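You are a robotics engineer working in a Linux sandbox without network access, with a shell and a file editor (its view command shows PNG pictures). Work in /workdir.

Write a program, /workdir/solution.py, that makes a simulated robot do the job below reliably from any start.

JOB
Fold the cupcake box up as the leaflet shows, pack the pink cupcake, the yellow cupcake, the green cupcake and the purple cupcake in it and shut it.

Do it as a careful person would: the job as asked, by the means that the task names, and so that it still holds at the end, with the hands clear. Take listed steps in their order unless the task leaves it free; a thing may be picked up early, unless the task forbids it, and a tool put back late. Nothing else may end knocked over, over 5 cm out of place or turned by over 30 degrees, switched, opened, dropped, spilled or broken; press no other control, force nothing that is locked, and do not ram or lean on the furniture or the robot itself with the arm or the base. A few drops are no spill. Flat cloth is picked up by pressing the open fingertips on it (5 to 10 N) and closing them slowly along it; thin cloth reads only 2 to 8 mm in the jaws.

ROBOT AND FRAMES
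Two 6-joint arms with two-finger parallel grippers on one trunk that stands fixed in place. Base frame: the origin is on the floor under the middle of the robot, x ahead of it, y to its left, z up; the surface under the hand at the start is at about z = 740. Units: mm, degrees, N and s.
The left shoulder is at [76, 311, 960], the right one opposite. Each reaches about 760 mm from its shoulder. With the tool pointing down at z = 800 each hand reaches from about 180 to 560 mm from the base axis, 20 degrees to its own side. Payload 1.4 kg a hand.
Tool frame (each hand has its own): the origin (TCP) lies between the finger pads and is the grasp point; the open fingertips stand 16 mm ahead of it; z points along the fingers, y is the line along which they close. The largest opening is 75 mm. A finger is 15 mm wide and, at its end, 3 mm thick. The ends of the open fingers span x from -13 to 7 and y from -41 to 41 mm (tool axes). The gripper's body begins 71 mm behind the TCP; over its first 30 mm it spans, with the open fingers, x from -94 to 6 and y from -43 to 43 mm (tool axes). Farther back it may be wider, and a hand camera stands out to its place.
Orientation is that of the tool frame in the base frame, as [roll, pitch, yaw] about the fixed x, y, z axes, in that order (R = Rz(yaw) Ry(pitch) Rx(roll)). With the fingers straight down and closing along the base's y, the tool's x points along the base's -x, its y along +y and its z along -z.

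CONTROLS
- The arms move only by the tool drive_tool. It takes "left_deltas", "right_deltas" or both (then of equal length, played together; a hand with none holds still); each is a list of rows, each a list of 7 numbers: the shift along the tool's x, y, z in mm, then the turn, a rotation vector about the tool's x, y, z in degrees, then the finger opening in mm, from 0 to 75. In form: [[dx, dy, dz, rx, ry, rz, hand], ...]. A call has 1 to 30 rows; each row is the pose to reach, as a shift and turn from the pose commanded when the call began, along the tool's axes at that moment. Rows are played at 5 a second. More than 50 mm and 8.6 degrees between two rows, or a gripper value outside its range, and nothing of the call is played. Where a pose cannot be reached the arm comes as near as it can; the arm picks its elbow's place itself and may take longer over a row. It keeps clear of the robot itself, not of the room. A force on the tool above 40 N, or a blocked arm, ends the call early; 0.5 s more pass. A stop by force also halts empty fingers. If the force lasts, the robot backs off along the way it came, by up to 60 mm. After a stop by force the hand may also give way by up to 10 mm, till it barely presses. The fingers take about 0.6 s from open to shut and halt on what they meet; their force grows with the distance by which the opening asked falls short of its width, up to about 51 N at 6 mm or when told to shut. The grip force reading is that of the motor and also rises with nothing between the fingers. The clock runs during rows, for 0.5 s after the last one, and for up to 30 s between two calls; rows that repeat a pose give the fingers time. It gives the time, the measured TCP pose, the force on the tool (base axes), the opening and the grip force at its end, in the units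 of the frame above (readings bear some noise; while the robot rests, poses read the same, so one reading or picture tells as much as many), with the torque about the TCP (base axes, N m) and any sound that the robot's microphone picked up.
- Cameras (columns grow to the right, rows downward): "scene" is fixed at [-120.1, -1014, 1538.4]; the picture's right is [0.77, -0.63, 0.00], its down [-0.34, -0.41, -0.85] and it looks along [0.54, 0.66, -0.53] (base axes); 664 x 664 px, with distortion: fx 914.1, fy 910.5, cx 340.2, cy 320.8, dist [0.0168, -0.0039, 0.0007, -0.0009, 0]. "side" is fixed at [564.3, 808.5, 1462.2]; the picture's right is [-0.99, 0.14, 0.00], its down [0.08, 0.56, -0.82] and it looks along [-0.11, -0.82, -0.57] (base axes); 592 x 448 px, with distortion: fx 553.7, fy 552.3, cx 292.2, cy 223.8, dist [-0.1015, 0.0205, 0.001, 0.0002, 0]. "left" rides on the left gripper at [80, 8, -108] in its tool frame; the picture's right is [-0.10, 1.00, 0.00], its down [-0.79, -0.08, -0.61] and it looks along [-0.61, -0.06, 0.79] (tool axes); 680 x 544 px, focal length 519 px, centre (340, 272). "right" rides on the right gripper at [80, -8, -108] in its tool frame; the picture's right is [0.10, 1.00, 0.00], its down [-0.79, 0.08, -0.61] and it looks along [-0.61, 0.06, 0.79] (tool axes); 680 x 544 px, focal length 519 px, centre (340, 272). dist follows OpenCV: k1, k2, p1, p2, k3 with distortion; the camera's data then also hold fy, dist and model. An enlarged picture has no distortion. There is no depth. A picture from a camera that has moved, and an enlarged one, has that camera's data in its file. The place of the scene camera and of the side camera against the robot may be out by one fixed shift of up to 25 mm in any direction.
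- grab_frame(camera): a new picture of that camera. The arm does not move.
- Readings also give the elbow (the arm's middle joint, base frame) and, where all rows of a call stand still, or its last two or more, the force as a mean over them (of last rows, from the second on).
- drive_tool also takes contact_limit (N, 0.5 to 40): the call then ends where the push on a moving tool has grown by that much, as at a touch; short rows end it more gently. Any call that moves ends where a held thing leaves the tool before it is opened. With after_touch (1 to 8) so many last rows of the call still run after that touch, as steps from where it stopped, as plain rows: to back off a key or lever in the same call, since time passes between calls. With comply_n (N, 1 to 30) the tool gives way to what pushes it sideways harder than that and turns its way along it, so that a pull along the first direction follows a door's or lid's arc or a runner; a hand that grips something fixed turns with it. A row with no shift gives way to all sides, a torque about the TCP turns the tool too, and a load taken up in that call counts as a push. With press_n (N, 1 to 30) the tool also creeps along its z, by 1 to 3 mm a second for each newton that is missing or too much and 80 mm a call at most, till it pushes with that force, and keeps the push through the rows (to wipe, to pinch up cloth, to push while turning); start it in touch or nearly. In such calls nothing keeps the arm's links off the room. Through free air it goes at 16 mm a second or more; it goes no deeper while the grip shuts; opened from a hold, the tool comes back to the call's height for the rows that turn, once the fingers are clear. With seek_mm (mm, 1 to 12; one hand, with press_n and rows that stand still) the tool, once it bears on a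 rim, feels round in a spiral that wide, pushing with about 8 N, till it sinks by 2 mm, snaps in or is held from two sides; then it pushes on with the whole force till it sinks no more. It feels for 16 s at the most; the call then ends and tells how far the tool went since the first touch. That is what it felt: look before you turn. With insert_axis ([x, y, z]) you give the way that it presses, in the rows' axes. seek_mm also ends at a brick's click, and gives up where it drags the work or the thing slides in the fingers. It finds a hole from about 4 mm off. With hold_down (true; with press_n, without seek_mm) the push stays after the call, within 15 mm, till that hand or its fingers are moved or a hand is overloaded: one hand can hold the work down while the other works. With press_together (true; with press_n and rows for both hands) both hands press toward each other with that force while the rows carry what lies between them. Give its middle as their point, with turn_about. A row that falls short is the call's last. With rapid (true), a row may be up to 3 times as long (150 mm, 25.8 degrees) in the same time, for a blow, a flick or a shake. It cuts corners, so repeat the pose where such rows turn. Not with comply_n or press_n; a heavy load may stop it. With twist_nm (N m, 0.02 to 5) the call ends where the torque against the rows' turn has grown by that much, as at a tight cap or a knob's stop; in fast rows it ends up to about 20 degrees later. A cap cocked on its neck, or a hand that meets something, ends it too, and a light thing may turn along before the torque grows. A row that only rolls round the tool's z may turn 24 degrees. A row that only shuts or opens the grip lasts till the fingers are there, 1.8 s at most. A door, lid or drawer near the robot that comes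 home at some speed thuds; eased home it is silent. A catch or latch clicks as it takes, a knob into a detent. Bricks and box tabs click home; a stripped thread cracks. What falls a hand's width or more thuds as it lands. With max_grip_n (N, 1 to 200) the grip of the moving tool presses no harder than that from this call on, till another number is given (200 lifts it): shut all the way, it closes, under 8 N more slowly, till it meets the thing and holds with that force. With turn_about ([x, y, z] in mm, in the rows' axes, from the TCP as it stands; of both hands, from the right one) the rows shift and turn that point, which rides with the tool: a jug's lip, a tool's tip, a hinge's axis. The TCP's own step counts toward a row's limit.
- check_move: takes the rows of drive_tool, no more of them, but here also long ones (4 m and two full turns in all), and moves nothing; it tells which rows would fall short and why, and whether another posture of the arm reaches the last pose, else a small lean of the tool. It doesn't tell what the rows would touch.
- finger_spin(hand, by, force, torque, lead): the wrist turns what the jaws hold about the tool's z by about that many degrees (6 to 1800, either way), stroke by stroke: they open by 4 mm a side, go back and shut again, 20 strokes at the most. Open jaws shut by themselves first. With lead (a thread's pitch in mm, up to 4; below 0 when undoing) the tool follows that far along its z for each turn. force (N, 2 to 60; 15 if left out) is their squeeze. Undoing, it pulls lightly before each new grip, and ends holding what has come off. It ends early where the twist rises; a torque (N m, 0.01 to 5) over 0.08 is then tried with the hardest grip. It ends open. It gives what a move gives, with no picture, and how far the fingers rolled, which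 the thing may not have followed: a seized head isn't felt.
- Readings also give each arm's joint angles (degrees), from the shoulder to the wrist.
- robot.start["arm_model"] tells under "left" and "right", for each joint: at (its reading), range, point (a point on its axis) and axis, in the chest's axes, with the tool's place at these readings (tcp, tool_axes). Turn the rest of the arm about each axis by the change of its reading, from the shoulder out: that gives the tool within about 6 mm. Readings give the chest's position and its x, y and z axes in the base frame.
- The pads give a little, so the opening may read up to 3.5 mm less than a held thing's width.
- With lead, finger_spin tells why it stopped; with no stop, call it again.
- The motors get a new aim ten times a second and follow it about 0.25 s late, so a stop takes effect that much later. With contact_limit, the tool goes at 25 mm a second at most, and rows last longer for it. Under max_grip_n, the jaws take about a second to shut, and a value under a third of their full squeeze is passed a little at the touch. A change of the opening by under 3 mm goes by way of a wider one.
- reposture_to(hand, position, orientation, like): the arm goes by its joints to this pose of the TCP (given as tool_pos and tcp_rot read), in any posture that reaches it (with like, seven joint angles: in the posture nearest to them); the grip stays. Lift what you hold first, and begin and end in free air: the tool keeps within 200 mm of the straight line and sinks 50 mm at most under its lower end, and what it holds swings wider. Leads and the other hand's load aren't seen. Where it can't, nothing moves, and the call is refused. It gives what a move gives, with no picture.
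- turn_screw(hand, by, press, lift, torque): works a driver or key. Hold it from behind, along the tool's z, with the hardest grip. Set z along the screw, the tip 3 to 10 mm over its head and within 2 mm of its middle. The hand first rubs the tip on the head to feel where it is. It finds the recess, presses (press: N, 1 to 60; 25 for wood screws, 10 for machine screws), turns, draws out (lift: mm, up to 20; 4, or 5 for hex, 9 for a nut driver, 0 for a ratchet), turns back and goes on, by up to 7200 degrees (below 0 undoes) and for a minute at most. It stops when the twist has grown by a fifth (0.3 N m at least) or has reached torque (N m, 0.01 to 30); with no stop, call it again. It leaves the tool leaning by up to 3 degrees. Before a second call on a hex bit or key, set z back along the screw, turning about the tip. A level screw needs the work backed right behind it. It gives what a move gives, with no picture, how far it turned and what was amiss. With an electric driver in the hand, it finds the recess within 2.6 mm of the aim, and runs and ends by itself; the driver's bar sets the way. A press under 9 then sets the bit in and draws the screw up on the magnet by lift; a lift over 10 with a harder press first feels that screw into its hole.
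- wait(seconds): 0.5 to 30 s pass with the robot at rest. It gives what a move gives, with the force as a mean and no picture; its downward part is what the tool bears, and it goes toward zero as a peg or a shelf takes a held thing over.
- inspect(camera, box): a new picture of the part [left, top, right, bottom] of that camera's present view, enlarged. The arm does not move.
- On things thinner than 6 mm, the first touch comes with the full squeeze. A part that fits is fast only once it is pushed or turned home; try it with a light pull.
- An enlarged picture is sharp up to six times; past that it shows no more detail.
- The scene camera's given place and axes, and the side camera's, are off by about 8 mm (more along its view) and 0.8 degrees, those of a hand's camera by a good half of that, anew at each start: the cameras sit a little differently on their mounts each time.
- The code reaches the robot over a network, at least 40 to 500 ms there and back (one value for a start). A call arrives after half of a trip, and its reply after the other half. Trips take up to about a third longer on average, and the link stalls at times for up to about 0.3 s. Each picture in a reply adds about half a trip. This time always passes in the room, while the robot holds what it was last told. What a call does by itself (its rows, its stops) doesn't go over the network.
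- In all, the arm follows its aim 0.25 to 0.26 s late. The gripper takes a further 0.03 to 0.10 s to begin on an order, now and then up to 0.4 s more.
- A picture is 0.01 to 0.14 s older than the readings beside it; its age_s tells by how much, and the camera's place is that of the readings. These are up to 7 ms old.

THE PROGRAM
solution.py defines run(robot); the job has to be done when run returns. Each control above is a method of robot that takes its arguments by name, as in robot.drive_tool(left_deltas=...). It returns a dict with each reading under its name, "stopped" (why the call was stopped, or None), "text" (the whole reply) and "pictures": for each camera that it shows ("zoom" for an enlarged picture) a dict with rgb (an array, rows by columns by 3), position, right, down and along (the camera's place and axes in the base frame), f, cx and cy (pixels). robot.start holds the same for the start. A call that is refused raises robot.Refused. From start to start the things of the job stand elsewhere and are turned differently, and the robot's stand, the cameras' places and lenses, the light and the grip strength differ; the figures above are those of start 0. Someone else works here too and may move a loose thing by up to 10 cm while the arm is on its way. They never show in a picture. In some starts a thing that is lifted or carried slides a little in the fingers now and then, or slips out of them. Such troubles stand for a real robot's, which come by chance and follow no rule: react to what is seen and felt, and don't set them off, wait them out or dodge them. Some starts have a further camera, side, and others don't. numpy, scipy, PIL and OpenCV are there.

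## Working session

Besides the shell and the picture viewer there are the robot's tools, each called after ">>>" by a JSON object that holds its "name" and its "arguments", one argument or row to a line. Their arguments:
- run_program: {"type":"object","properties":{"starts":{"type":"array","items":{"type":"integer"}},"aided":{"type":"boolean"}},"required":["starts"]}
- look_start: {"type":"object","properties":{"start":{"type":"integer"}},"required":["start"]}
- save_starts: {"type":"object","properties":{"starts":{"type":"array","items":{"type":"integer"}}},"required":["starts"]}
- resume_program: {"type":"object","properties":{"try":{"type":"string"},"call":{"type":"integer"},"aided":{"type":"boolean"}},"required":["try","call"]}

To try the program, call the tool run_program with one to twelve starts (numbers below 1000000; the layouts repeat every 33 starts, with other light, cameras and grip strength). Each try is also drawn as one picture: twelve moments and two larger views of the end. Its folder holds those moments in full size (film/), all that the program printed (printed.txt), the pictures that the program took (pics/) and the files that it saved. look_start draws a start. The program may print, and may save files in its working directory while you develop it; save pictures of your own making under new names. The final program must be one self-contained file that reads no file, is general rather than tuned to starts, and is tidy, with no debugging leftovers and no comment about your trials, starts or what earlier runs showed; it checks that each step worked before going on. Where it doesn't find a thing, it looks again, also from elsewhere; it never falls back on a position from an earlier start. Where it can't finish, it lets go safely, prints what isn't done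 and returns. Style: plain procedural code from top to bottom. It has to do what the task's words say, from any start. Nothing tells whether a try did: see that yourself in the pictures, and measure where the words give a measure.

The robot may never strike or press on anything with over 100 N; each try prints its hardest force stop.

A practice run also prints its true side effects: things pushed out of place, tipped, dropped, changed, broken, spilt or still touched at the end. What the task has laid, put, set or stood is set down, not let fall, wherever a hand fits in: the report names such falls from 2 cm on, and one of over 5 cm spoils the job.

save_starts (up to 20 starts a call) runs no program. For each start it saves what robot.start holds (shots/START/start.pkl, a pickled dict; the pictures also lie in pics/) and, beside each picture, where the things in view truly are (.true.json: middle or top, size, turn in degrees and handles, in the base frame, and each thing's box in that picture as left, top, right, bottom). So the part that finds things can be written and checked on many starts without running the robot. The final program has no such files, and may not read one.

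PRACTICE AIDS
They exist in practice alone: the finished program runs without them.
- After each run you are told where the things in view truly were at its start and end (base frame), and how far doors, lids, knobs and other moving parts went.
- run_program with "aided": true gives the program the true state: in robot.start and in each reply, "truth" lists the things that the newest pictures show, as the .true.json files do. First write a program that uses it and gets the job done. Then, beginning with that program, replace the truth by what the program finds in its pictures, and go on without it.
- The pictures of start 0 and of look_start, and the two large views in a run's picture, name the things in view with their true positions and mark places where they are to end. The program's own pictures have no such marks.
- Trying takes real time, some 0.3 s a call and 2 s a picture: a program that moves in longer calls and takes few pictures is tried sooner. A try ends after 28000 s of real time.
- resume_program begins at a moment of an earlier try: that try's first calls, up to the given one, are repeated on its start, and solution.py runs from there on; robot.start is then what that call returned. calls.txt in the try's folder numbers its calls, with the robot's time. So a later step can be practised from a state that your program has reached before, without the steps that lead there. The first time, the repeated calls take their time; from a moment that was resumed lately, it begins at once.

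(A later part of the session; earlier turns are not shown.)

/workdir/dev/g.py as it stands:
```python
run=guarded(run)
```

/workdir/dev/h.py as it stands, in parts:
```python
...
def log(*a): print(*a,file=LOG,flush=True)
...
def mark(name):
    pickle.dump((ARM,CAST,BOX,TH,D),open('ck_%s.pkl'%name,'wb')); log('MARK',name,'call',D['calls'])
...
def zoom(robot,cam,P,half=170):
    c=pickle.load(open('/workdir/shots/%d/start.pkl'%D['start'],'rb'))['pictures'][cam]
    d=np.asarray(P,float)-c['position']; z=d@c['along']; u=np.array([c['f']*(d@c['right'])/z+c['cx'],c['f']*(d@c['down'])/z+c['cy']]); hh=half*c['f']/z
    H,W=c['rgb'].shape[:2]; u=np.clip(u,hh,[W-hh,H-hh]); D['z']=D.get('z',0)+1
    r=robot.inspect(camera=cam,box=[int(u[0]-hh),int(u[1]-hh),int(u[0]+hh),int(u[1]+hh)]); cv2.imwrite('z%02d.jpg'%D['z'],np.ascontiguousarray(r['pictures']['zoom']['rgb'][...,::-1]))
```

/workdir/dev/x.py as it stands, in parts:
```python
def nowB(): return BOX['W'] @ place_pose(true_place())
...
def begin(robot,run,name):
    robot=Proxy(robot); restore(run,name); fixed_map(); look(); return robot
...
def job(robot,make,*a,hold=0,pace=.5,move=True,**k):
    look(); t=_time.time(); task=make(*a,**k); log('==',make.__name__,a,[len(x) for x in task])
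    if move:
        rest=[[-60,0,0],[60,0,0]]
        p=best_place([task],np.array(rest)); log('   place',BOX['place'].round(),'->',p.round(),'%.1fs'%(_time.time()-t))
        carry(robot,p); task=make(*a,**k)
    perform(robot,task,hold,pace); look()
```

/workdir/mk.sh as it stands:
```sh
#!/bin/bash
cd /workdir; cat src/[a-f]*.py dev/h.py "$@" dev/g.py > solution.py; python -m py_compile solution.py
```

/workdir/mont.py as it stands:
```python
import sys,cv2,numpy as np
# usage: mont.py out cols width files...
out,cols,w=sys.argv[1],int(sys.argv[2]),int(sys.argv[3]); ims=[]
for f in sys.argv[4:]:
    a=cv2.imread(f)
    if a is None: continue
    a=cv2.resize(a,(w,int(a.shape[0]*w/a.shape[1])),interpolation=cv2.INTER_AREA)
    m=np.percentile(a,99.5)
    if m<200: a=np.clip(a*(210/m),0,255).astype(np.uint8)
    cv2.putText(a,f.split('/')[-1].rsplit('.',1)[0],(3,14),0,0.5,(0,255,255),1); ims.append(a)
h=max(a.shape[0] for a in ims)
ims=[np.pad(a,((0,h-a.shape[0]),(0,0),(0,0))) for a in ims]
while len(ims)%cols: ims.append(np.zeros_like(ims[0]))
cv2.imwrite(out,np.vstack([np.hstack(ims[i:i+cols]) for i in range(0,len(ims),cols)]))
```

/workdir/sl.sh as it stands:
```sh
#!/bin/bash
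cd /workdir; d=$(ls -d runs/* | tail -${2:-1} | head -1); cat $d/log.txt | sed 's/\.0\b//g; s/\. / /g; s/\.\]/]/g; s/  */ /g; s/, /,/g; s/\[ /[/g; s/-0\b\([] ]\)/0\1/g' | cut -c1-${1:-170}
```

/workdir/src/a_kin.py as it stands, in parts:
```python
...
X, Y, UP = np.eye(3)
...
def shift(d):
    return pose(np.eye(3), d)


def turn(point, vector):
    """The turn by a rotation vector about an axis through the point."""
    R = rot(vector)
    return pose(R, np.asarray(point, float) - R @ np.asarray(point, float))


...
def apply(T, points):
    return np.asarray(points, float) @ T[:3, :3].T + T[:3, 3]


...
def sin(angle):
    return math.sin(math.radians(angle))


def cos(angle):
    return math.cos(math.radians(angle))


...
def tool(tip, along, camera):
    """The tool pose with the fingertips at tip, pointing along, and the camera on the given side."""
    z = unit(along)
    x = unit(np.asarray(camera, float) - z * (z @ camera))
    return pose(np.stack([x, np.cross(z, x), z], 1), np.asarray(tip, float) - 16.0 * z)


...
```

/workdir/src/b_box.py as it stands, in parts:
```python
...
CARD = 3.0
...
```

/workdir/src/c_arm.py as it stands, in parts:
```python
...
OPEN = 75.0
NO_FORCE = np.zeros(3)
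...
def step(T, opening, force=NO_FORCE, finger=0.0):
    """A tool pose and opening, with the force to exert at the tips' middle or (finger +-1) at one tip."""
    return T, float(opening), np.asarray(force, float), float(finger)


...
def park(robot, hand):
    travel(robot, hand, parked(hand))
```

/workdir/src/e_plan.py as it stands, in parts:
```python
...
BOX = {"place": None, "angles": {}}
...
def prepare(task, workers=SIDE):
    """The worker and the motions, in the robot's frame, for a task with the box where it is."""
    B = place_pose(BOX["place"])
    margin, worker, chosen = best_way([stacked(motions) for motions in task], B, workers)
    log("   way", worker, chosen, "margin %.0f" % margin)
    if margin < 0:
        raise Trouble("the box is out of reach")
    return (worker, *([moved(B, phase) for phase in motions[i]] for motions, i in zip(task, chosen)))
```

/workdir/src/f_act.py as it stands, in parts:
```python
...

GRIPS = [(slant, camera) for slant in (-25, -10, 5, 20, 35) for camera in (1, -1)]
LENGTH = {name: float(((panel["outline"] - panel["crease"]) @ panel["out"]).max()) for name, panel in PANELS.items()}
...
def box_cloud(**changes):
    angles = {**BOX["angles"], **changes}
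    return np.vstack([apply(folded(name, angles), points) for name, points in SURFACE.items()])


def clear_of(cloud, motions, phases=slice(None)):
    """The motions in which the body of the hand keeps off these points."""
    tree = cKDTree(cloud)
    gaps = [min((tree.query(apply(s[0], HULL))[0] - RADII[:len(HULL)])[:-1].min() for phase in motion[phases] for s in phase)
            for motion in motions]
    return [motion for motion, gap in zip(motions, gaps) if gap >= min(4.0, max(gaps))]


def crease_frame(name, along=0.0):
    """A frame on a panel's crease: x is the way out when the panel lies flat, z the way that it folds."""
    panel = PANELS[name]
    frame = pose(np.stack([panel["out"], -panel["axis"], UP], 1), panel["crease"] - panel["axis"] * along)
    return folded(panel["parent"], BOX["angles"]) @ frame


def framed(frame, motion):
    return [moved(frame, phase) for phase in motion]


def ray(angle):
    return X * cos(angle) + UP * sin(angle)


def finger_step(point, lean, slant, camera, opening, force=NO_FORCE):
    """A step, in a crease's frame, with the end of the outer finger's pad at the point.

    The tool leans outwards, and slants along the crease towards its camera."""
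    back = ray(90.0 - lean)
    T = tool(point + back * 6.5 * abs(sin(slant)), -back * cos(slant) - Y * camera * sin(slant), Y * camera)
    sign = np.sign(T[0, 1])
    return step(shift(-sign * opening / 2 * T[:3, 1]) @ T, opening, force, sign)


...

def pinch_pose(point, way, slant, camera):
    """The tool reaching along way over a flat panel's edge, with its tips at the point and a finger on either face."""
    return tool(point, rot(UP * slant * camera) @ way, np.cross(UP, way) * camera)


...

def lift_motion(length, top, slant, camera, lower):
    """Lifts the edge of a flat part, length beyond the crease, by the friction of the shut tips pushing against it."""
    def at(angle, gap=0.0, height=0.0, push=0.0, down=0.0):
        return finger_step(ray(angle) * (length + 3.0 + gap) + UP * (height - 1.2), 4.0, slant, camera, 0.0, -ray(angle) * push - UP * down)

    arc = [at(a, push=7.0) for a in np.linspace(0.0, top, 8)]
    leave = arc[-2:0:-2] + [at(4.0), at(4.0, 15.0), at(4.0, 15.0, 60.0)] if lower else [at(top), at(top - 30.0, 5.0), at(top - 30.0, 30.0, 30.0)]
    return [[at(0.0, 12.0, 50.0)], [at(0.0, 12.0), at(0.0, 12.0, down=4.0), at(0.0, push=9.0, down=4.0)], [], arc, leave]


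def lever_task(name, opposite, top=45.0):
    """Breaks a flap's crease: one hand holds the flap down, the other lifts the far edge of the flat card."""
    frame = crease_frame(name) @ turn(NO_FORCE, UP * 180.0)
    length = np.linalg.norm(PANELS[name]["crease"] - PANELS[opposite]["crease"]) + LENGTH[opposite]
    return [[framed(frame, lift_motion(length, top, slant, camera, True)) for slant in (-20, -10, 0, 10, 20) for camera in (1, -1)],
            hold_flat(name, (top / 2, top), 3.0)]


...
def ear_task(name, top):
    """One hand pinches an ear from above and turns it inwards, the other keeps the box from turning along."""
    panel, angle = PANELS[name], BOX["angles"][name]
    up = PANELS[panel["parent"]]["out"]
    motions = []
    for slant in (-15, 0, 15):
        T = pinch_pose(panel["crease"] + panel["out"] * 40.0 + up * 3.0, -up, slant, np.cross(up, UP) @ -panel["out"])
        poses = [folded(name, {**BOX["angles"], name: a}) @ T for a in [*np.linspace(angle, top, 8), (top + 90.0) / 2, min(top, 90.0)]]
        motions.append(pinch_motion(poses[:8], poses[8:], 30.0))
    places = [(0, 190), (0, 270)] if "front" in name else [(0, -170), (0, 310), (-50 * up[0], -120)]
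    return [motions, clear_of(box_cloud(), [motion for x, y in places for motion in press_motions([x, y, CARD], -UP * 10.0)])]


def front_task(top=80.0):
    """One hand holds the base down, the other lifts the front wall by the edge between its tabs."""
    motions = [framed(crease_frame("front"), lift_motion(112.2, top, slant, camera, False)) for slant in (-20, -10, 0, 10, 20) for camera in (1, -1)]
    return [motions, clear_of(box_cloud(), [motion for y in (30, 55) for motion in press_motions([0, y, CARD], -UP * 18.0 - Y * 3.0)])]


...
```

```bash
cd /workdir; ./sl.sh 250
```

```text
== tilt_task ('right side','left side') [10,36]
 place [399 -51 127] -> [440 -60 127] 0.2s
 way right [np.int64(0)] margin 16
near t171 r [-98 41 31] e [0 1 1] F [0 -2 0] w40 
take t173 r [-88 40 33] e [0 -1 -1] F [0 1 0] w2 box(407,-60,742,126 t0) ls=74 
work t174 r [-90 40 36] e [2 0 2] F [0 -1 0] w2 box(435,-64,744,126 t1) ls=73 
work t175 r [-89 41 36] e [2 0 2] F [-2 -2 1] w2 box(446,-66,743,126 t1) 
left t176 r [-116 62 72] e [0 -1 -2] F [1 1 0] w40 box(446,-66,742,126 t0) ls=59 B=0 
 way right [np.int64(0),np.int64(23)] margin 14
hold t186 l [115 2 0] e [7 2 -5] F [0 0 -15] w0 
near t190 r [-99 2 33] e [0 2 1] F [0 -1 0] w40 
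take t192 r [-84 0 37] e [-3 0 2] F [2 1 -2] w2 box(447,-67,741,126 t0) ls=80 rs=0 
work t194 r [-70 0 107] e [-6 0 -4] F [2 0 3] w2 box(442,-60,776,126 t27) ls=63 B=-1 rs=26 
work t195 r [-49 0 148] e [-9 0 -4] F [1 -4 1] w2 box(434,-48,797,126 t46) ls=51 rs=45 
left t199 r [-106 19 75] e [0 -2 -1] F [1 1 0] w40 box(447,-67,751,126 t7) ls=59 B=0 rs=7 
free t201 box(447,-70,742,125 t0) rs=14 
MARK tq call 76
== fold_task ('right side',178) [10]
 place [438 -58 126] -> [480 -100 111] 0.2s
 way right [np.int64(0)] margin 16
near t208 r [-97 41 32] e [1 1 2] F [0 -2 0] w40 
take t210 r [-89 40 36] e [0 -3 2] F [1 1 -2] w2 box(448,-65,742,124 t0) ls=74 
work t211 r [-93 40 36] e [4 -3 2] F [0 1 1] w2 box(475,-90,742,114 t0) ls=73 
work t212 r [-93 40 36] e [4 -3 2] F [0 1 -2] w2 box(485,-100,741,111 t0) 
left t214 r [-122 63 74] e [-1 -2 0] F [0 2 1] w40 box(485,-100,742,111 t0) ls=59 
 way right [np.int64(8)] margin 12
near t219 r [107 -1 24] e [4 -1 1] F [-3 2 1] w45 
take t222 r [107 1 26] e [-3 2 -2] F [0 1 -3] w2 box(485,-102,741,111 t0) rs=36 
work t227 r [66 0 42] e [-3 1 1] F [0 2 -6] w2 rs=102 
work t230 r [90 9 10] e [-4 21 -20] F [0 3 1] w36 box(491,-162,741,108 t0) ls=58 rs=58 
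work t232 r [86 11 5] e [4 23 -6] F [-2 -4 -14] w36 
left t234 r [122 -7 86] e [-1 1 -5] F [0 0 0] w45 box(492,-158,742,108 t0) rs=56 
MARK fq call 90
== fold_task ('left side',178) [10]
 place [485 -146 109] -> [485 -146 109] 0.2s
 way right [np.int64(7)] margin 16
near t239 r [-83 -1 35] e [-1 -1 1] F [1 3 1] w45 box(491,-155,741,108 t0) 
take t241 r [-87 3 34] e [-3 0 -2] F [1 -1 -3] w3 box(495,-157,741,108 t0) ls=78 
work t244 r [-68 4 31] e [1 3 -3] F [0 -3 -3] w3 box(491,-152,741,108 t0) ls=112 
work t247 r [-92 9 10] e [2 14 -16] F [0 2 1] w36 box(466,-105,741,110 t0) ls=63 
work t249 r [-90 10 5] e [-5 15 -4] F [2 -1 -11] w35 box(466,-104,741,110 t0) 
left t251 r [-120 0 83] e [2 2 -3] F [0 -1 0] w44 box(468,-106,742,110 t0) ls=61 
MARK fp call 97
```

```bash
cd /workdir
python - <<'E'
s=open('src/f_act.py').read()
a=s.index('def finger_step'); b=s.index('def pinch_pose')
s=s[:a]+'''def finger_step(point, lean, grip, opening, force=NO_FORCE, finger=1):
    """A step, in a crease's frame, with the end of the outer (1) or inner (-1) finger's pad at the point.

    The tool leans outwards; grip gives its slant along the crease, towards its camera, and the camera's side."""
    back, (slant, camera) = ray(90.0 - lean), grip
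    T = tool(point + back * 6.5 * abs(sin(slant)), -back * cos(slant) - Y * camera * sin(slant), Y * camera)
    sign = finger * np.sign(T[0, 1])
    return step(shift(-sign * opening / 2 * T[:3, 1]) @ T, opening, force, sign)


def rest_after(angle):
    """About where a crease springs back to after it was folded this far."""
    return 0.56 * angle - 6.0


def fold_motion(length, angle, top, grip):
    """Slips a finger under a raised flap, pinches it and turns it about its crease."""
    lean = float(np.clip(70.0 - angle, 90.0 - top, 50.0))
    back, level = ray(90.0 - lean), 90.0 - lean
    held = min(20.0, (length * sin(angle) - 3.0 * sin(lean) - 1.0) / cos(lean) / cos(level - angle))

    def fork(a, opening, offset=NO_FORCE, force=0.0):
        point = length * ray(a) + 1.5 * ray(a - 90.0) - back * held * cos(level - a)
        return finger_step(point + offset, lean, grip, opening, -UP * force)

    def pinch(a, opening=0.0, force=0.0, lift=0.0):
        return finger_step((length - held) * ray(a) + opening / 2 * ray(a - 90.0) + UP * lift, 90.0 - a, grip, opening, -UP * force)

    rest = rest_after(top) + 10.0
    return [[fork(angle, 45.0, X * 12.0 + back * 40.0 + UP * 20.0)],
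            [fork(angle, 45.0, X * 12.0 + back * 15.0), fork(angle, 45.0, X * 12.0), fork(angle, 45.0, -X * 2.0)],
            [fork(a, held * sin(level - a) + 1.0, force=3.0) for a in np.linspace(angle, level, 3)] + [pinch(level, force=3.0)],
            [pinch(a, force=4.0) for a in np.linspace(level, top, 5)[1:]],
            [pinch((top + rest) / 2, force=1.0), pinch(rest), pinch(rest, 36.0), pinch(rest, 36.0, lift=50.0)]]


def fold_task(name, top):
    motions = [framed(crease_frame(name), fold_motion(LENGTH[name], BOX["angles"][name], top, grip)) for grip in GRIPS]
    return [clear_of(box_cloud(**{name: 0.0}), motions)]


def flatten_motion(length, angle, top, grip):
    """Folds a standing wall over: the inner finger holds the floor down while the outer one closes on the wall, then presses on it."""
    inside, roll = min(68.0 - length * cos(angle), length - 3.0), 25.0
    floor = np.array([-inside, 0.0, CARD / 2])

    def thumb(lean, opening, offset=NO_FORCE, force=0.0):
        return finger_step(floor + offset, -lean, grip, opening, -UP * force, -1)

    def gap(a, lean):
        if a < 90.0 + lean:
            return (inside + length * cos(a)) * cos(lean) + length * sin(a) * sin(lean) + 1.5
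        return (inside * sin(a) + 1.5 - 1.5 * cos(a)) / sin(a - lean)

    def finger(a, lean, opening, force=0.0, lift=0.0):
        return finger_step(radius * ray(a) + 1.5 * ray(a - 90.0) + UP * lift, -lean, grip, opening, -UP * force)

    radius = gap(145.0, roll) * sin(roll) / sin(145.0)
    leans = {a: np.interp(a, [75.0, 105.0], [0.0, roll]) for a in np.linspace(angle, 145.0, 7)}
    squeeze = [thumb(lean, min(OPEN, gap(a, lean) - 1.0), force=18.0) for a, lean in leans.items()]
    press = [finger(150.0, 14.0, 40.0, 10.0), finger((150.0 + top) / 2, 5.0, 45.0, 10.0), finger(top, 1.0, 45.0, 12.0, 1.5)]
    return [[thumb(0.0, OPEN, X * 8.0 + UP * (length + 25.0))],
            [thumb(0.0, OPEN, X * 8.0 + UP * 12.0), thumb(0.0, OPEN, UP * 8.0), thumb(0.0, OPEN), thumb(0.0, OPEN, force=18.0)], [],
            squeeze + press, [finger(150.0, 0.0, 50.0), finger(110.0, 0.0, 60.0), finger(60.0, 0.0, OPEN), finger(60.0, 0.0, OPEN, lift=60.0)]]


def flatten_task(name, top=178.0):
    return [[framed(crease_frame(name), flatten_motion(LENGTH[name], BOX["angles"][name], top, grip)) for grip in GRIPS[2:8]]]


'''+s[b:]
s=s.replace("def lift_motion(length, top, slant, camera, lower)","def lift_motion(length, top, grip, lower)").replace("4.0, slant, camera, 0.0, -ray","4.0, grip, 0.0, -ray")
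s=s.replace("lift_motion(length, top, slant, camera, True)) for slant in (-20, -10, 0, 10, 20) for camera in (1, -1)]","lift_motion(length, top, grip, True)) for grip in GRIPS[:8]]")
s=s.replace("lift_motion(112.2, top, slant, camera, False)) for slant in (-20, -10, 0, 10, 20) for camera in (1, -1)]","lift_motion(112.2, top, grip, False)) for grip in GRIPS[:8]]")
s=s.replace("GRIPS = [(slant, camera) for slant in (-25, -10, 5, 20, 35)","GRIPS = [(slant, camera) for slant in (-22, -10, 5, 20, 35)")
s=s.replace('''    for slant in (-15, 0, 15):
        T = pinch_pose(panel["crease"] + panel["out"] * 40.0 + up * 3.0, -up, slant, np.cross(up, UP) @ -panel["out"])''','''    for slant, camera in GRIPS[:8]:
        T = pinch_pose(panel["crease"] + panel["out"] * 42.0 + up * 4.0, -up, slant, camera)''')
open('src/f_act.py','w').write(s)
s=open('src/e_plan.py').read()
s=s.replace('log("   way", worker, chosen, "margin %.0f" % margin)','log("   way", worker, [int(i) for i in chosen or []], "margin %.0f" % margin)')
open('src/e_plan.py','w').write(s)
E
cat > dev/e16.py <<'E'
def run(robot):
    robot=begin(robot,'047_start10','fp')
    job(robot,flatten_task,'right side',pace=.3)
    job(robot,flatten_task,'left side',pace=.3); mark('sides')
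    if min(BOX['angles']['left side'],BOX['angles']['right side'])<80: return
    for e in ('left front ear','right front ear','left back ear','right back ear'):
        job(robot,ear_task,e,155,hold=10,pace=.8)
    mark('ears')
E
./mk.sh dev/x.py dev/e16.py
```

```text
(no output)
```

>>> {"name": "resume_program", "arguments": {
  "try": "047_start10",
  "call": 97,
  "aided": true
}}

```text
start 10: the program ran to its end; ended at 281 s after 14 calls; force stops 0; side effects: none; picture: runs/048_start10/film.png
truly, at the start (base frame, mm): cupcake box middle [413.0, -6.0, 741.0], turned 173.0 degrees; pink cupcake middle [633.0, 80.0, 761.0], turned -125.0 degrees; cupcake box inside top [413.0, -8.0, 743.0], turned 173.0 degrees; yellow cupcake middle [400.0, 282.0, 761.0], turned 117.0 degrees; green cupcake middle [640.0, 235.0, 761.0], turned -166.0 degrees; purple cupcake middle [444.0, 352.0, 761.0], turned 5.0 degrees; cupcake box right back ear middle [297.0, -99.0, 741.0], turned to 0.0 degrees (shut 90.0, open 0.0); cupcake box right side middle [311.0, 7.0, 741.0], turned to -0.0 degrees (shut 90.0, open 0.0); cupcake box back wall middle [399.0, -113.0, 741.0], turned to -0.0 degrees (shut 90.0, open 0.0); cupcake box right lid wing middle [293.0, -207.0, 741.0], turned to 0.0 degrees (shut 90.0, open 0.0); cupcake box right front ear middle [325.0, 114.0, 741.0], turned to -0.0 degrees (shut 90.0, open 0.0); cupcake box lid middle [385.0, -215.0, 741.0], turned to -0.0 degrees (shut 90.0, open 0.0); cupcake box front wall middle [427.0, 101.0, 741.0], turned to -0.0 degrees (shut 90.0, open 0.0); cupcake box inner wall middle [435.0, 160.0, 741.0], turned to -0.0 degrees (shut 90.0, open 0.0); cupcake box wall top middle [431.0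, 131.0, 741.0], turned to -0.0 degrees (shut 90.0, open 0.0); cupcake box left back ear middle [501.0, -126.0, 741.0], turned to 0.0 degrees (shut 90.0, open 0.0)
truly, at the end (base frame, mm): cupcake box middle [463.0, -115.0, 742.0], turned 109.0 degrees; pink cupcake middle [633.0, 80.0, 761.0], turned -125.0 degrees; cupcake box inside top [461.0, -115.0, 743.0], turned 109.0 degrees; yellow cupcake middle [400.0, 282.0, 761.0], turned 117.0 degrees; green cupcake middle [640.0, 235.0, 761.0], turned -166.0 degrees; purple cupcake middle [444.0, 352.0, 761.0], turned 5.0 degrees; cupcake box left side middle [491.0, -197.0, 766.0], turned to 67.9 degrees (shut 90.0, open 0.0); cupcake box left front ear middle [592.0, -162.0, 766.0], turned to -0.1 degrees (shut 90.0, open 0.0); cupcake box left back ear middle [389.0, -231.0, 766.0], turned to -0.3 degrees (shut 90.0, open 0.0); cupcake box front wall middle [565.0, -80.0, 742.0], turned to 0.1 degrees (shut 90.0, open 0.0); cupcake box back wall middle [360.0, -149.0, 742.0], turned to 0.0 degrees (shut 90.0, open 0.0); cupcake box right side middle [434.0, -29.0, 764.0], turned to 59.4 degrees (shut 90.0, open 0.0); cupcake box wall top middle [594.0, -70.0, 742.0], turned to 0.3 degrees (shut 90.0, open 0.0); cupcake box inner wall middle [622.0, -61.0, 742.0], turned to 0.0 degrees (shut 90.0, open 0.0); cupcake box right front ear middle [536.0, 5.0, 764.0], turned to 0.3 degrees (shut 90.0, open 0.0); cupcake box right back ear middle [332.0, -64.0, 764.0], turned to 0.6 degrees (shut 90.0, open 0.0)
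truly, parts that move: cupcake box right back ear turns from 90 (shut) to 0 (open) degrees: 0 at the start, 0 to 0.7 on the way, 0.6 at the end; cupcake box right side turns from 90 (shut) to 0 (open) degrees: -0 at the start, -0.1 to 111.4 on the way, 59.4 at the end; cupcake box back wall turns from 90 (shut) to 0 (open) degrees: -0 at the start, -1.3 to 0.3 on the way, 0 at the end; cupcake box right lid wing turns from 90 (shut) to 0 (open) degrees: 0 at the start, 0 to 0.1 on the way, 0.1 at the end; cupcake box right front ear turns from 90 (shut) to 0 (open) degrees: -0 at the start, -0 to 0.4 on the way, 0.3 at the end; cupcake box lid turns from 90 (shut) to 0 (open) degrees: -0 at the start, -0.5 to -0 on the way, -0.2 at the end; cupcake box front wall turns from 90 (shut) to 0 (open) degrees: -0 at the start, -0 to 0.7 on the way, 0.1 at the end; cupcake box inner wall turns from 90 (shut) to 0 (open) degrees: -0 at the start, -0 to 0.1 on the way, 0 at the end
```

```bash
cd /workdir; ./sl.sh 250
```

```text
== flatten_task ('right side',) [6]
 place [460 -94 111] -> [460 -94 111] 0.2s
 way right [4] margin 15
near t257 r [78 4 3] e [2 4 -2] F [0 0 -16] w75 box(468,-106,741,110 t0) 
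work t259 r [65 5 7] e [4 5 -2] F [0 -1 -18] w50 box(467,-104,741,110 t0) rs=79 
work t261 r [53 3 10] e [4 4 -2] F [-1 1 -18] w31 rs=111 
work t264 r [61 3 7] e [14 4 -1] F [-3 1 -8] w45 box(471,-119,741,109 t0) rs=82 
work t265 r [63 4 5] e [14 5 -2] F [-3 -1 -10] w45 box(472,-121,741,109 t0) rs=78 
left t267 r [82 -1 76] e [0 1 -5] F [0 -1 1] w75 box(475,-136,742,109 t0) rs=60 
== flatten_task ('left side',) [6]
 place [467 -124 110] -> [467 -124 110] 0.1s
 way right [3] margin 15
near t272 r [-75 0 3] e [-3 0 -1] F [-1 0 -17] w75 box(475,-136,741,109 t0) 
work t274 r [-62 -2 8] e [-3 0 -1] F [2 0 -15] w53 box(475,-138,741,108 t0) ls=89 
work t276 r [-50 -2 9] e [-3 -1 -2] F [1 0 -16] w35 box(475,-139,741,108 t0) ls=125 
work t278 r [-58 -2 7] e [-17 0 -1] F [3 0 -9] w45 box(471,-128,741,109 t0) ls=92 rs=60 
work t279 r [-58 -2 5] e [-17 0 -1] F [4 0 -10] w45 box(470,-127,741,109 t0) ls=89 
left t281 r [-76 -3 77] e [0 1 -4] F [-1 0 1] w75 box(463,-115,742,109 t0) ls=68 
MARK sides call 111
```

```bash
cd /workdir; ls runs/047_start10/ runs/047_start10/film | head -40; python mont.py pics/m.png 3 530 $(ls runs/047_start10/film/* | sed -n '5,10p')
```

```text
runs/047_start10/:
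calls.txt
ck_fp.pkl
ck_fq.pkl
ck_tq.pkl
film
film.png
log.txt
printed.txt
solution.py

runs/047_start10/film:
00_164s.png
01_173s.png
02_173s.png
03_183s.png
04_194s.png
05_205s.png
06_205s.png
07_218s.png
08_230s.png
09_244s.png
10_244s.png
11_251s.png
```

View /workdir/pics/m.png

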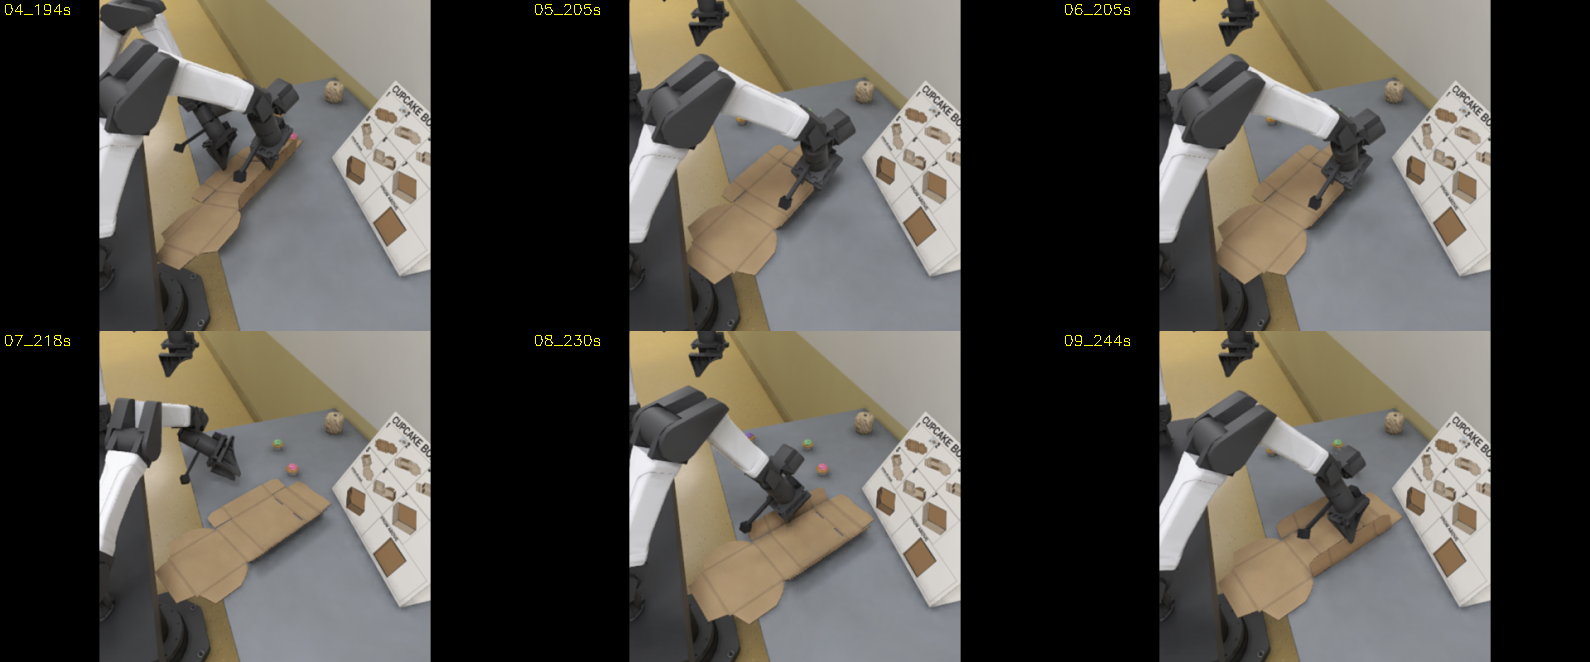

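```bash
cd /workdir; python - <<'E'
s=open('src/f_act.py').read()
a=s.index('def flatten_motion'); b=s.index('def pinch_pose')
s=s[:a]+'''def squeeze_motion(length, angle, top, grip):
    """Folds a standing wall over: the inner finger holds the floor down while the outer one closes on the wall."""
    inside, roll = min(69.0 - length * cos(angle), length + 3.0), 35.0

    def thumb(lean, opening, offset=NO_FORCE, force=0.0):
        return finger_step(np.array([-inside, 0.0, CARD / 2]) + offset, -lean, grip, opening, -UP * force, -1)

    def gap(a, lean):
        if a < 90.0 + lean:
            return (inside + length * cos(a)) * cos(lean) + length * sin(a) * sin(lean) + 1.5
        return (inside * sin(a) + 1.5 - 1.5 * cos(a)) / sin(a - lean)

    leans = {a: np.interp(a, [min(angle, 70.0), 112.0], [0.0, roll]) for a in np.linspace(angle, top, 8)}
    return [[thumb(0.0, OPEN, X * 6.0 + UP * (length + 25.0))],
            [thumb(0.0, OPEN, X * 6.0 + UP * 12.0), thumb(0.0, OPEN, UP * 8.0 - X * 2.0), thumb(0.0, OPEN), thumb(0.0, OPEN, force=18.0)], [],
            [thumb(lean, min(OPEN, gap(a, lean) - 1.5), force=18.0) for a, lean in leans.items()],
            [thumb(roll, 50.0, force=18.0), thumb(10.0, OPEN, force=12.0), thumb(5.0, OPEN), thumb(5.0, OPEN, X * 15.0 + UP * (length + 25.0))]]


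def squeeze_task(name, top):
    return [[framed(crease_frame(name), squeeze_motion(LENGTH[name], BOX["angles"][name], top, grip)) for grip in GRIPS[2:8]]]


'''+s[b:]
open('src/f_act.py','w').write(s)
E
cat > dev/e16.py <<'E'
def run(robot):
    robot=begin(robot,'047_start10','fp')
    for n in ('right side','left side'):
        job(robot,squeeze_task,n,150,pace=.35,hold=5)
        if BOX['angles'][n]<87: job(robot,squeeze_task,n,165,pace=.35,hold=10)
    mark('sides')
    if min(BOX['angles']['left side'],BOX['angles']['right side'])<80: return
    for e in ('left front ear','right front ear','left back ear','right back ear'):
        job(robot,ear_task,e,155,hold=10,pace=.8)
    mark('ears')
E
./mk.sh dev/x.py dev/e16.py
```

```text
(no output)
```

>>> {"name": "resume_program", "arguments": {
  "try": "047_start10",
  "call": 97,
  "aided": true
}}

```text
start 10: the program ran to its end; ended at 557 s after 98 calls; force stops 0; side effects: none; picture: runs/049_start10/film.png
truly, at the start (base frame, mm): cupcake box middle [413.0, -6.0, 741.0], turned 173.0 degrees; pink cupcake middle [633.0, 80.0, 761.0], turned -125.0 degrees; cupcake box inside top [413.0, -8.0, 743.0], turned 173.0 degrees; yellow cupcake middle [400.0, 282.0, 761.0], turned 117.0 degrees; green cupcake middle [640.0, 235.0, 761.0], turned -166.0 degrees; purple cupcake middle [444.0, 352.0, 761.0], turned 5.0 degrees; cupcake box right back ear middle [297.0, -99.0, 741.0], turned to 0.0 degrees (shut 90.0, open 0.0); cupcake box right side middle [311.0, 7.0, 741.0], turned to -0.0 degrees (shut 90.0, open 0.0); cupcake box back wall middle [399.0, -113.0, 741.0], turned to -0.0 degrees (shut 90.0, open 0.0); cupcake box right lid wing middle [293.0, -207.0, 741.0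], turned to 0.0 degrees (shut 90.0, open 0.0); cupcake box right front ear middle [325.0, 114.0, 741.0], turned to -0.0 degrees (shut 90.0, open 0.0); cupcake box lid middle [385.0, -215.0, 741.0], turned to -0.0 degrees (shut 90.0, open 0.0); cupcake box front wall middle [427.0, 101.0, 741.0], turned to -0.0 degrees (shut 90.0, open 0.0); cupcake box inner wall middle [435.0, 160.0, 741.0], turned to -0.0 degrees (shut 90.0, open 0.0); cupcake box wall top middle [431.0, 131.0, 741.0], turned to -0.0 degrees (shut 90.0, open 0.0); cupcake box left back ear middle [501.0, -126.0, 741.0], turned to 0.0 degrees (shut 90.0, open 0.0)
truly, at the end (base frame, mm): cupcake box middle [411.0, -267.0, 742.0], turned 5.0 degrees; pink cupcake middle [633.0, 80.0, 761.0], turned -125.0 degrees; cupcake box inside top [411.0, -265.0, 743.0], turned 5.0 degrees; yellow cupcake middle [400.0, 282.0, 761.0], turned 117.0 degrees; green cupcake middle [640.0, 235.0, 761.0], turned -166.0 degrees; purple cupcake middle [444.0, 352.0, 761.0], turned 5.0 degrees; cupcake box right back ear middle [454.0, -185.0, 771.0], turned to 91.2 degrees (shut 90.0, open 0.0); cupcake box lid flap middle [383.0, 42.0, 741.0], turned to -0.0 degrees (shut 90.0, open 0.0); cupcake box back wall middle [401.0, -159.0, 742.0], turned to -0.0 degrees (shut 90.0, open 0.0); cupcake box left back ear middle [354.0, -195.0, 771.0], turned to 93.0 degrees (shut 90.0, open 0.0); cupcake box right side middle [490.0, -259.0, 768.0], turned to 83.1 degrees (shut 90.0, open 0.0); cupcake box lid middle [392.0, -56.0, 741.0], turned to 0.0 degrees (shut 90.0, open 0.0); cupcake box left lid wing middle [299.0, -61.0, 742.0], turned to 1.0 degrees (shut 90.0, open 0.0); cupcake box left side middle [332.0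, -274.0, 768.0], turned to 84.6 degrees (shut 90.0, open 0.0); cupcake box right front ear middle [468.0, -338.0, 771.0], turned to 92.9 degrees (shut 90.0, open 0.0); cupcake box right lid wing middle [483.0, -45.0, 742.0], turned to 0.1 degrees (shut 90.0, open 0.0)
truly, parts that move: cupcake box right back ear turns from 90 (shut) to 0 (open) degrees: 0 at the start, -14.8 to 153.2 on the way, 91.2 at the end; cupcake box right side turns from 90 (shut) to 0 (open) degrees: -0 at the start, -0 to 143.3 on the way, 83.1 at the end; cupcake box back wall turns from 90 (shut) to 0 (open) degrees: -0 at the start, -0.1 to 1.6 on the way, -0 at the end; cupcake box right lid wing turns from 90 (shut) to 0 (open) degrees: 0 at the start, 0 to 0.2 on the way, 0.1 at the end; cupcake box right front ear turns from 90 (shut) to 0 (open) degrees: -0 at the start, -14.6 to 155.9 on the way, 92.9 at the end; cupcake box lid turns from 90 (shut) to 0 (open) degrees: -0 at the start, -0.3 to 0.1 on the way, 0 at the end; cupcake box front wall turns from 90 (shut) to 0 (open) degrees: -0 at the start, -0 to 0.5 on the way, 0 at the end; cupcake box inner wall turns from 90 (shut) to 0 (open) degrees: -0 at the start, -0 to -0 on the way, 0 at the end
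```

```bash
cd /workdir; ./sl.sh 250
```

```text
== squeeze_task ('right side',150) [6]
 place [460 -94 111] -> [460 -94 111] 0.1s
 way right [4] margin 15
near t257 r [77 5 3] e [2 5 -2] F [0 0 -16] w75 box(468,-106,741,110 t0) 
work t259 r [65 4 12] e [1 5 -2] F [0 0 -19] w59 box(467,-105,741,110 t0) rs=78 
work t261 r [50 4 12] e [2 4 -2] F [-2 1 -16] w33 box(467,-104,741,110 t0) rs=118 
work t263 r [47 4 10] e [3 4 -2] F [-2 1 -16] w23 rs=132 
left t272 r [89 1 82] e [1 1 -4] F [0 -1 1] w75 box(467,-105,742,110 t0) rs=77 
== squeeze_task ('right side',165) [6]
 place [459 -93 111] -> [459 -93 111] 0.1s
 way right [4] margin 15
near t276 r [59 3 3] e [1 4 -2] F [0 0 -17] w75 box(466,-105,741,110 t0) 
work t279 r [46 2 17] e [-1 3 -2] F [0 0 -17] w63 rs=99 
work t281 r [35 1 14] e [0 2 -2] F [-1 1 -19] w39 rs=130 
work t282 r [38 2 13] e [10 3 2] F [-2 0 -16] w23 box(465,-106,741,109 t0) rs=140 rbe=-6 rfe=-6 
left t296 r [75 0 85] e [0 0 -2] F [0 2 1] w75 box(466,-108,742,109 t0) rs=85 rbe=1 rfe=1 
== squeeze_task ('left side',150) [6]
 place [458 -96 110] -> [458 -96 110] 0.1s
 way right [3] margin 15
near t300 r [-72 1 2] e [-1 1 -1] F [0 1 -18] w75 box(466,-108,741,109 t0) 
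work t303 r [-61 1 11] e [0 2 -2] F [0 0 -18] w60 box(466,-109,741,109 t0) ls=88 
work t305 r [-48 1 12] e [-1 1 -2] F [1 0 -17] w36 ls=124 
work t306 r [-47 1 10] e [-4 2 -1] F [1 -2 -17] w26 ls=137 lbe=-5 lfe=-5 
left t314 r [-86 1 80] e [1 1 -6] F [-1 0 1] w75 box(466,-108,742,109 t0) ls=80 lbe=0 lfe=0 
== squeeze_task ('left side',165) [6]
 place [458 -96 110] -> [458 -96 110] 0.1s
 way right [5] margin 15
near t320 r [-58 4 3] e [-1 4 -2] F [0 1 -17] w75 box(466,-108,741,109 t0) 
work t322 r [-44 3 18] e [2 3 -2] F [0 -1 -16] w62 box(466,-109,741,109 t0) ls=107 
work t324 r [-33 2 14] e [0 3 -2] F [1 1 -17] w39 ls=137 lbe=-5 lfe=-5 
work t325 r [-39 2 14] e [-12 3 3] F [1 0 -16] w22 box(465,-108,741,109 t0) ls=142 lbe=-10 lfe=-10 
left t338 r [-73 5 83] e [1 3 -4] F [-1 0 1] w74 box(466,-106,742,110 t0) ls=87 lbe=-7 lfe=-6 
MARK sides call 125
== ear_task ('left front ear',155) [8,128]
 place [458 -94 111] -> [440 -100 51] 0.2s
 way left [31] margin 16
near t348 l [80 40 38] e [0 0 4] F [-1 -1 0] w40 
take t349 l [79 41 39] e [-2 0 4] F [0 0 -1] w2 box(466,-108,742,109 t0) 
work t353 l [81 42 39] e [-3 -1 4] F [-1 -3 0] w2 box(451,-116,742,64 t0) 
work t354 l [82 42 39] e [-2 -1 4] F [0 -1 -1] w2 box(446,-117,742,49 t0) 
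left t356 l [86 60 80] e [-2 -2 -1] F [0 1 0] w40 
 way right [2,6] margin 15
hold t366 l [3 191 4] e [3 1 -1] F [0 1 -10] w0 
near t370 r [-80 -120 36] e [3 0 4] F [1 -1 -1] w30 
take t372 r [-86 -118 35] e [1 1 3] F [0 -1 0] w2 box(447,-115,742,50 t0) lfe=-8 
work t376 r [-48 -99 37] e [-3 -2 2] F [0 2 -2] w2 lfe=60 
work t379 r [-51 -57 38] e [-1 -8 3] F [1 1 -2] w2 box(447,-115,742,50 t1) lfe=129 
work t381 r [-62 -48 38] e [2 -9 4] F [0 2 -2] w2 box(447,-115,743,50 t1) lfe=152 B=1 
left t396 r [-52 -77 81] e [0 1 -3] F [-2 1 1] w30 box(447,-115,742,50 t0) lfe=91 B=0 
free t398 
== ear_task ('right front ear',155) [8,128]
 place [439 -103 51] -> [400 -100 6] 0.2s
 way left [0] margin 16
near t407 l [-79 42 37] e [-1 2 2] F [-2 -4 0] w40 
take t408 l [-77 40 37] e [-1 0 2] F [-1 -1 0] w2 box(446,-118,742,49 t0) 
work t412 l [-77 42 37] e [-1 -4 3] F [0 0 -1] w2 box(417,-120,742,15 t0) 
work t413 l [-78 42 37] e [0 -4 2] F [-1 1 -1] w2 box(408,-119,741,4 t0) 
left t415 l [-82 64 81] e [0 -1 0] F [0 1 1] w40 
 way right [0,61] margin 16
hold t424 l [-2 267 2] e [-2 -3 -1] F [-1 -1 -9] w0 
near t429 r [81 -122 37] e [2 -2 4] F [-1 0 -1] w30 
take t431 r [80 -122 36] e [1 -2 3] F [1 0 -1] w2 
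work t434 r [43 -97 39] e [2 -2 2] F [0 1 -3] w2 box(408,-119,742,4 t0) rfe=67 
work t437 r [50 -51 38] e [1 -2 2] F [1 2 -1] w2 rfe=134 
work t439 r [61 -42 37] e [0 -2 3] F [3 2 -1] w2 rfe=156 
left t454 r [25 -79 83] e [2 -1 -2] F [0 0 1] w30 box(408,-119,741,4 t0) rfe=93 
free t455 box(408,-119,742,4 t0) 
== ear_task ('left back ear',155) [8,187]
 place [400 -108 5] -> [400 -108 5] 0.2s
 way right [3,72] margin 16
hold t467 l [2 315 2] e [2 5 -2] F [0 0 -8] w0 box(408,-119,741,4 t0) 
near t472 r [-82 120 36] e [2 0 3] F [1 1 0] w30 
take t474 r [-85 121 35] e [1 -1 2] F [0 0 0] w2 box(412,-119,742,5 t0) lbe=-5 
work t478 r [-41 97 38] e [2 -1 3] F [0 1 -3] w2 box(411,-119,743,5 t1) ls=86 lbe=63 B=1 
work t481 r [-47 49 38] e [2 -2 3] F [0 2 -2] w2 lbe=132 
work t483 r [-62 39 37] e [1 -2 3] F [-1 1 -3] w2 box(411,-119,744,5 t1) lbe=156 
left t498 r [-50 77 82] e [0 -2 -2] F [-1 -1 0] w30 box(411,-119,742,5 t0) lbe=93 B=0 
free t500 
== ear_task ('right back ear',155) [8,187]
 place [403 -108 6] -> [400 -260 6] 0.6s
 way right [1] margin 16
near t509 r [-79 41 37] e [0 1 2] F [0 1 0] w40 
take t510 r [-79 41 37] e [0 1 2] F [0 0 0] w2 
work t512 r [-78 37 37] e [7 3 2] F [1 -2 -3] w2 box(412,-227,742,5 t0) ls=85 
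work t513 r [-78 37 37] e [6 2 2] F [-3 -1 -1] w2 box(410,-266,742,5 t0) 
left t515 r [-89 17 80] e [-2 0 -1] F [1 0 0] w40 box(410,-266,741,5 t0) 
 way right [3,108] margin 12
hold t525 l [-5 314 2] e [-5 4 -2] F [1 0 -11] w0 box(410,-266,742,5 t0) 
near t530 r [81 124 36] e [2 4 3] F [-1 0 -1] w31 
take t532 r [79 124 35] e [0 4 2] F [2 -1 -1] w2 box(410,-266,741,5 t0) rs=84 rbe=0 
work t535 r [36 95 40] e [-5 0 3] F [0 -1 -1] w2 box(410,-266,742,5 t1) rs=83 rbe=66 
work t538 r [44 44 40] e [-5 -6 4] F [-2 2 -1] w2 box(410,-266,743,5 t1) B=1 rbe=131 
work t540 r [59 32 39] e [-3 -8 4] F [0 1 1] w2 box(410,-266,744,5 t2) rs=84 rbe=153 
left t555 r [32 76 85] e [-1 -2 -2] F [-2 1 0] w30 box(411,-266,742,5 t0) B=0 rs=83 rbe=91 
free t557 box(411,-267,742,5 t0) 
MARK ears call 195
```

```bash
cd /workdir
python - <<'E'
s=open('src/f_act.py').read()
s=s.replace('''def squeeze_motion(''','''RIM = np.array([0.0, 0.0, 56.5])  # the middle of the front wall's rim when it stands, in the frame of its crease


def rim_task(top):
    """Raises the front wall by the inner wall, and turns that inwards about the rim."""
    motions = []
    for grip in GRIPS:
        above, near, take, work, _ = fold_motion(112.2, BOX["angles"]["front"], 90.0, grip)
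        T = work[-1][0]

        def bent(angle, opening=0.0, force=0.0, away=0.0):
            return step(turn(RIM, -Y * angle) @ T @ shift(-UP * away), opening, -UP * force)

        motions.append(framed(crease_frame("front"), [above, near, take, work + [bent(a, force=5.0) for a in np.linspace(0.0, top, 4)[1:]],
                                                      [bent(top / 2), bent(top / 2, 60.0), bent(top / 2, 60.0, away=45.0)]]))
    return [clear_of(box_cloud(front=0.0), motions)]


def squeeze_motion(''')
s=s.replace("def front_task(top=80.0)","def front_task(top=60.0)")
open('src/f_act.py','w').write(s)
E
cat > dev/e16.py <<'E'
def run(robot):
    robot=begin(robot,'049_start10','ears'); D['start']=10
    job(robot,front_task,pace=.25); mark('front')
    if BOX['angles']['front']<12: return
    job(robot,rim_task,60,pace=.4,hold=10); mark('rim')
    park(robot,'left'); park(robot,'right'); zoom(robot,'scene',apply(nowB(),[0,-60,30]),130)
E
./mk.sh dev/x.py dev/e16.py
```

```text
(no output)
```

>>> {"name": "resume_program", "arguments": {
  "try": "049_start10",
  "call": 195,
  "aided": true
}}

```text
start 10: the program ran to its end; ended at 588 s after 11 calls; force stops 0; side effects: none; picture: runs/050_start10/film.png
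truly, at the start (base frame, mm): cupcake box middle [413.0, -6.0, 741.0], turned 173.0 degrees; pink cupcake middle [633.0, 80.0, 761.0], turned -125.0 degrees; cupcake box inside top [413.0, -8.0, 743.0], turned 173.0 degrees; yellow cupcake middle [400.0, 282.0, 761.0], turned 117.0 degrees; green cupcake middle [640.0, 235.0, 761.0], turned -166.0 degrees; purple cupcake middle [444.0, 352.0, 761.0], turned 5.0 degrees; cupcake box right back ear middle [297.0, -99.0, 741.0], turned to 0.0 degrees (shut 90.0, open 0.0); cupcake box right side middle [311.0, 7.0, 741.0], turned to -0.0 degrees (shut 90.0, open 0.0); cupcake box back wall middle [399.0, -113.0, 741.0], turned to -0.0 degrees (shut 90.0, open 0.0); cupcake box right lid wing middle [293.0, -207.0, 741.0], turned to 0.0 degrees (shut 90.0, open 0.0); cupcake box right front ear middle [325.0, 114.0, 741.0], turned to -0.0 degrees (shut 90.0, open 0.0); cupcake box lid middle [385.0, -215.0, 741.0], turned to -0.0 degrees (shut 90.0, open 0.0); cupcake box front wall middle [427.0, 101.0, 741.0], turned to -0.0 degrees (shut 90.0, open 0.0); cupcake box inner wall middle [435.0, 160.0, 741.0], turned to -0.0 degrees (shut 90.0, open 0.0); cupcake box wall top middle [431.0, 131.0, 741.0], turned to -0.0 degrees (shut 90.0, open 0.0); cupcake box left back ear middle [501.0, -126.0, 741.0], turned to 0.0 degrees (shut 90.0, open 0.0)
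truly, at the end (base frame, mm): cupcake box middle [405.0, -267.0, 741.0], turned 6.0 degrees; pink cupcake middle [633.0, 80.0, 761.0], turned -125.0 degrees; cupcake box inside top [405.0, -266.0, 743.0], turned 6.0 degrees; yellow cupcake middle [400.0, 282.0, 761.0], turned 117.0 degrees; green cupcake middle [640.0, 235.0, 761.0], turned -166.0 degrees; purple cupcake middle [444.0, 352.0, 761.0], turned 5.0 degrees; cupcake box left back ear middle [348.0, -190.0, 769.0], turned to 80.0 degrees (shut 90.0, open 0.0); cupcake box right back ear middle [447.0, -185.0, 771.0], turned to 91.2 degrees (shut 90.0, open 0.0); cupcake box back wall middle [393.0, -160.0, 741.0], turned to 0.0 degrees (shut 90.0, open 0.0); cupcake box inner wall middle [423.0, -430.0, 757.0], turned to -1.4 degrees (shut 90.0, open 0.0); cupcake box left side middle [328.0, -276.0, 768.0], turned to 87.4 degrees (shut 90.0, open 0.0); cupcake box wall top middle [420.0, -404.0, 743.0], turned to 29.4 degrees (shut 90.0, open 0.0); cupcake box right side middle [484.0, -259.0, 768.0], turned to 83.1 degrees (shut 90.0, open 0.0); cupcake box front wall middle [417.0, -375.0, 742.0], turned to 0.0 degrees (shut 90.0, open 0.0); cupcake box lid middle [382.0, -57.0, 741.0], turned to 0.0 degrees (shut 90.0, open 0.0); cupcake box left front ear middle [365.0, -350.0, 769.0], turned to 90.7 degrees (shut 90.0, open 0.0)
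truly, parts that move: cupcake box right back ear turns from 90 (shut) to 0 (open) degrees: 0 at the start, -14.8 to 153.2 on the way, 91.2 at the end; cupcake box right side turns from 90 (shut) to 0 (open) degrees: -0 at the start, -0 to 143.3 on the way, 83.1 at the end; cupcake box back wall turns from 90 (shut) to 0 (open) degrees: -0 at the start, -0.1 to 1.6 on the way, 0 at the end; cupcake box right lid wing turns from 90 (shut) to 0 (open) degrees: 0 at the start, 0 to 0.2 on the way, 0.1 at the end; cupcake box right front ear turns from 90 (shut) to 0 (open) degrees: -0 at the start, -14.6 to 155.9 on the way, 92.9 at the end; cupcake box lid turns from 90 (shut) to 0 (open) degrees: -0 at the start, -0.3 to 0.1 on the way, 0 at the end; cupcake box front wall turns from 90 (shut) to 0 (open) degrees: -0 at the start, -0 to 11.3 on the way, 0 at the end; cupcake box inner wall turns from 90 (shut) to 0 (open) degrees: -0 at the start, -1.4 to 14.6 on the way, -1.4 at the end
```

```bash
cd /workdir; ./sl.sh 250
```

```text
== front_task () [8,96]
 place [406 -256 6] -> [406 -256 6] 0.2s
 way right [7,91] margin 14
hold t572 l [-7 46 12] e [-10 -12 7] F [0 -5 -20] w0 box(409,-270,741,6 t0) ls=92 
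near t578 r [-2 -197 4] e [-1 -3 1] F [3 10 -6] w0 
work t580 r [-2 -194 33] e [0 -4 -4] F [-1 8 0] w0 box(410,-269,741,6 t0) F=7 T=8 I=7 
work t582 r [-4 -154 72] e [-2 10 -9] F [-3 5 -1] w0 F=11 T=53 I=15 
work t583 r [-20 -116 85] e [-19 22 -17] F [-1 0 -1] w0 box(409,-269,741,6 t0) F=0 T=30 I=-1 
left t585 r [-3 -203 99] e [-1 2 -6] F [0 0 1] w0 
free t588 box(405,-267,741,6 t0) lbe=80 ls=87 
MARK front call 206
```

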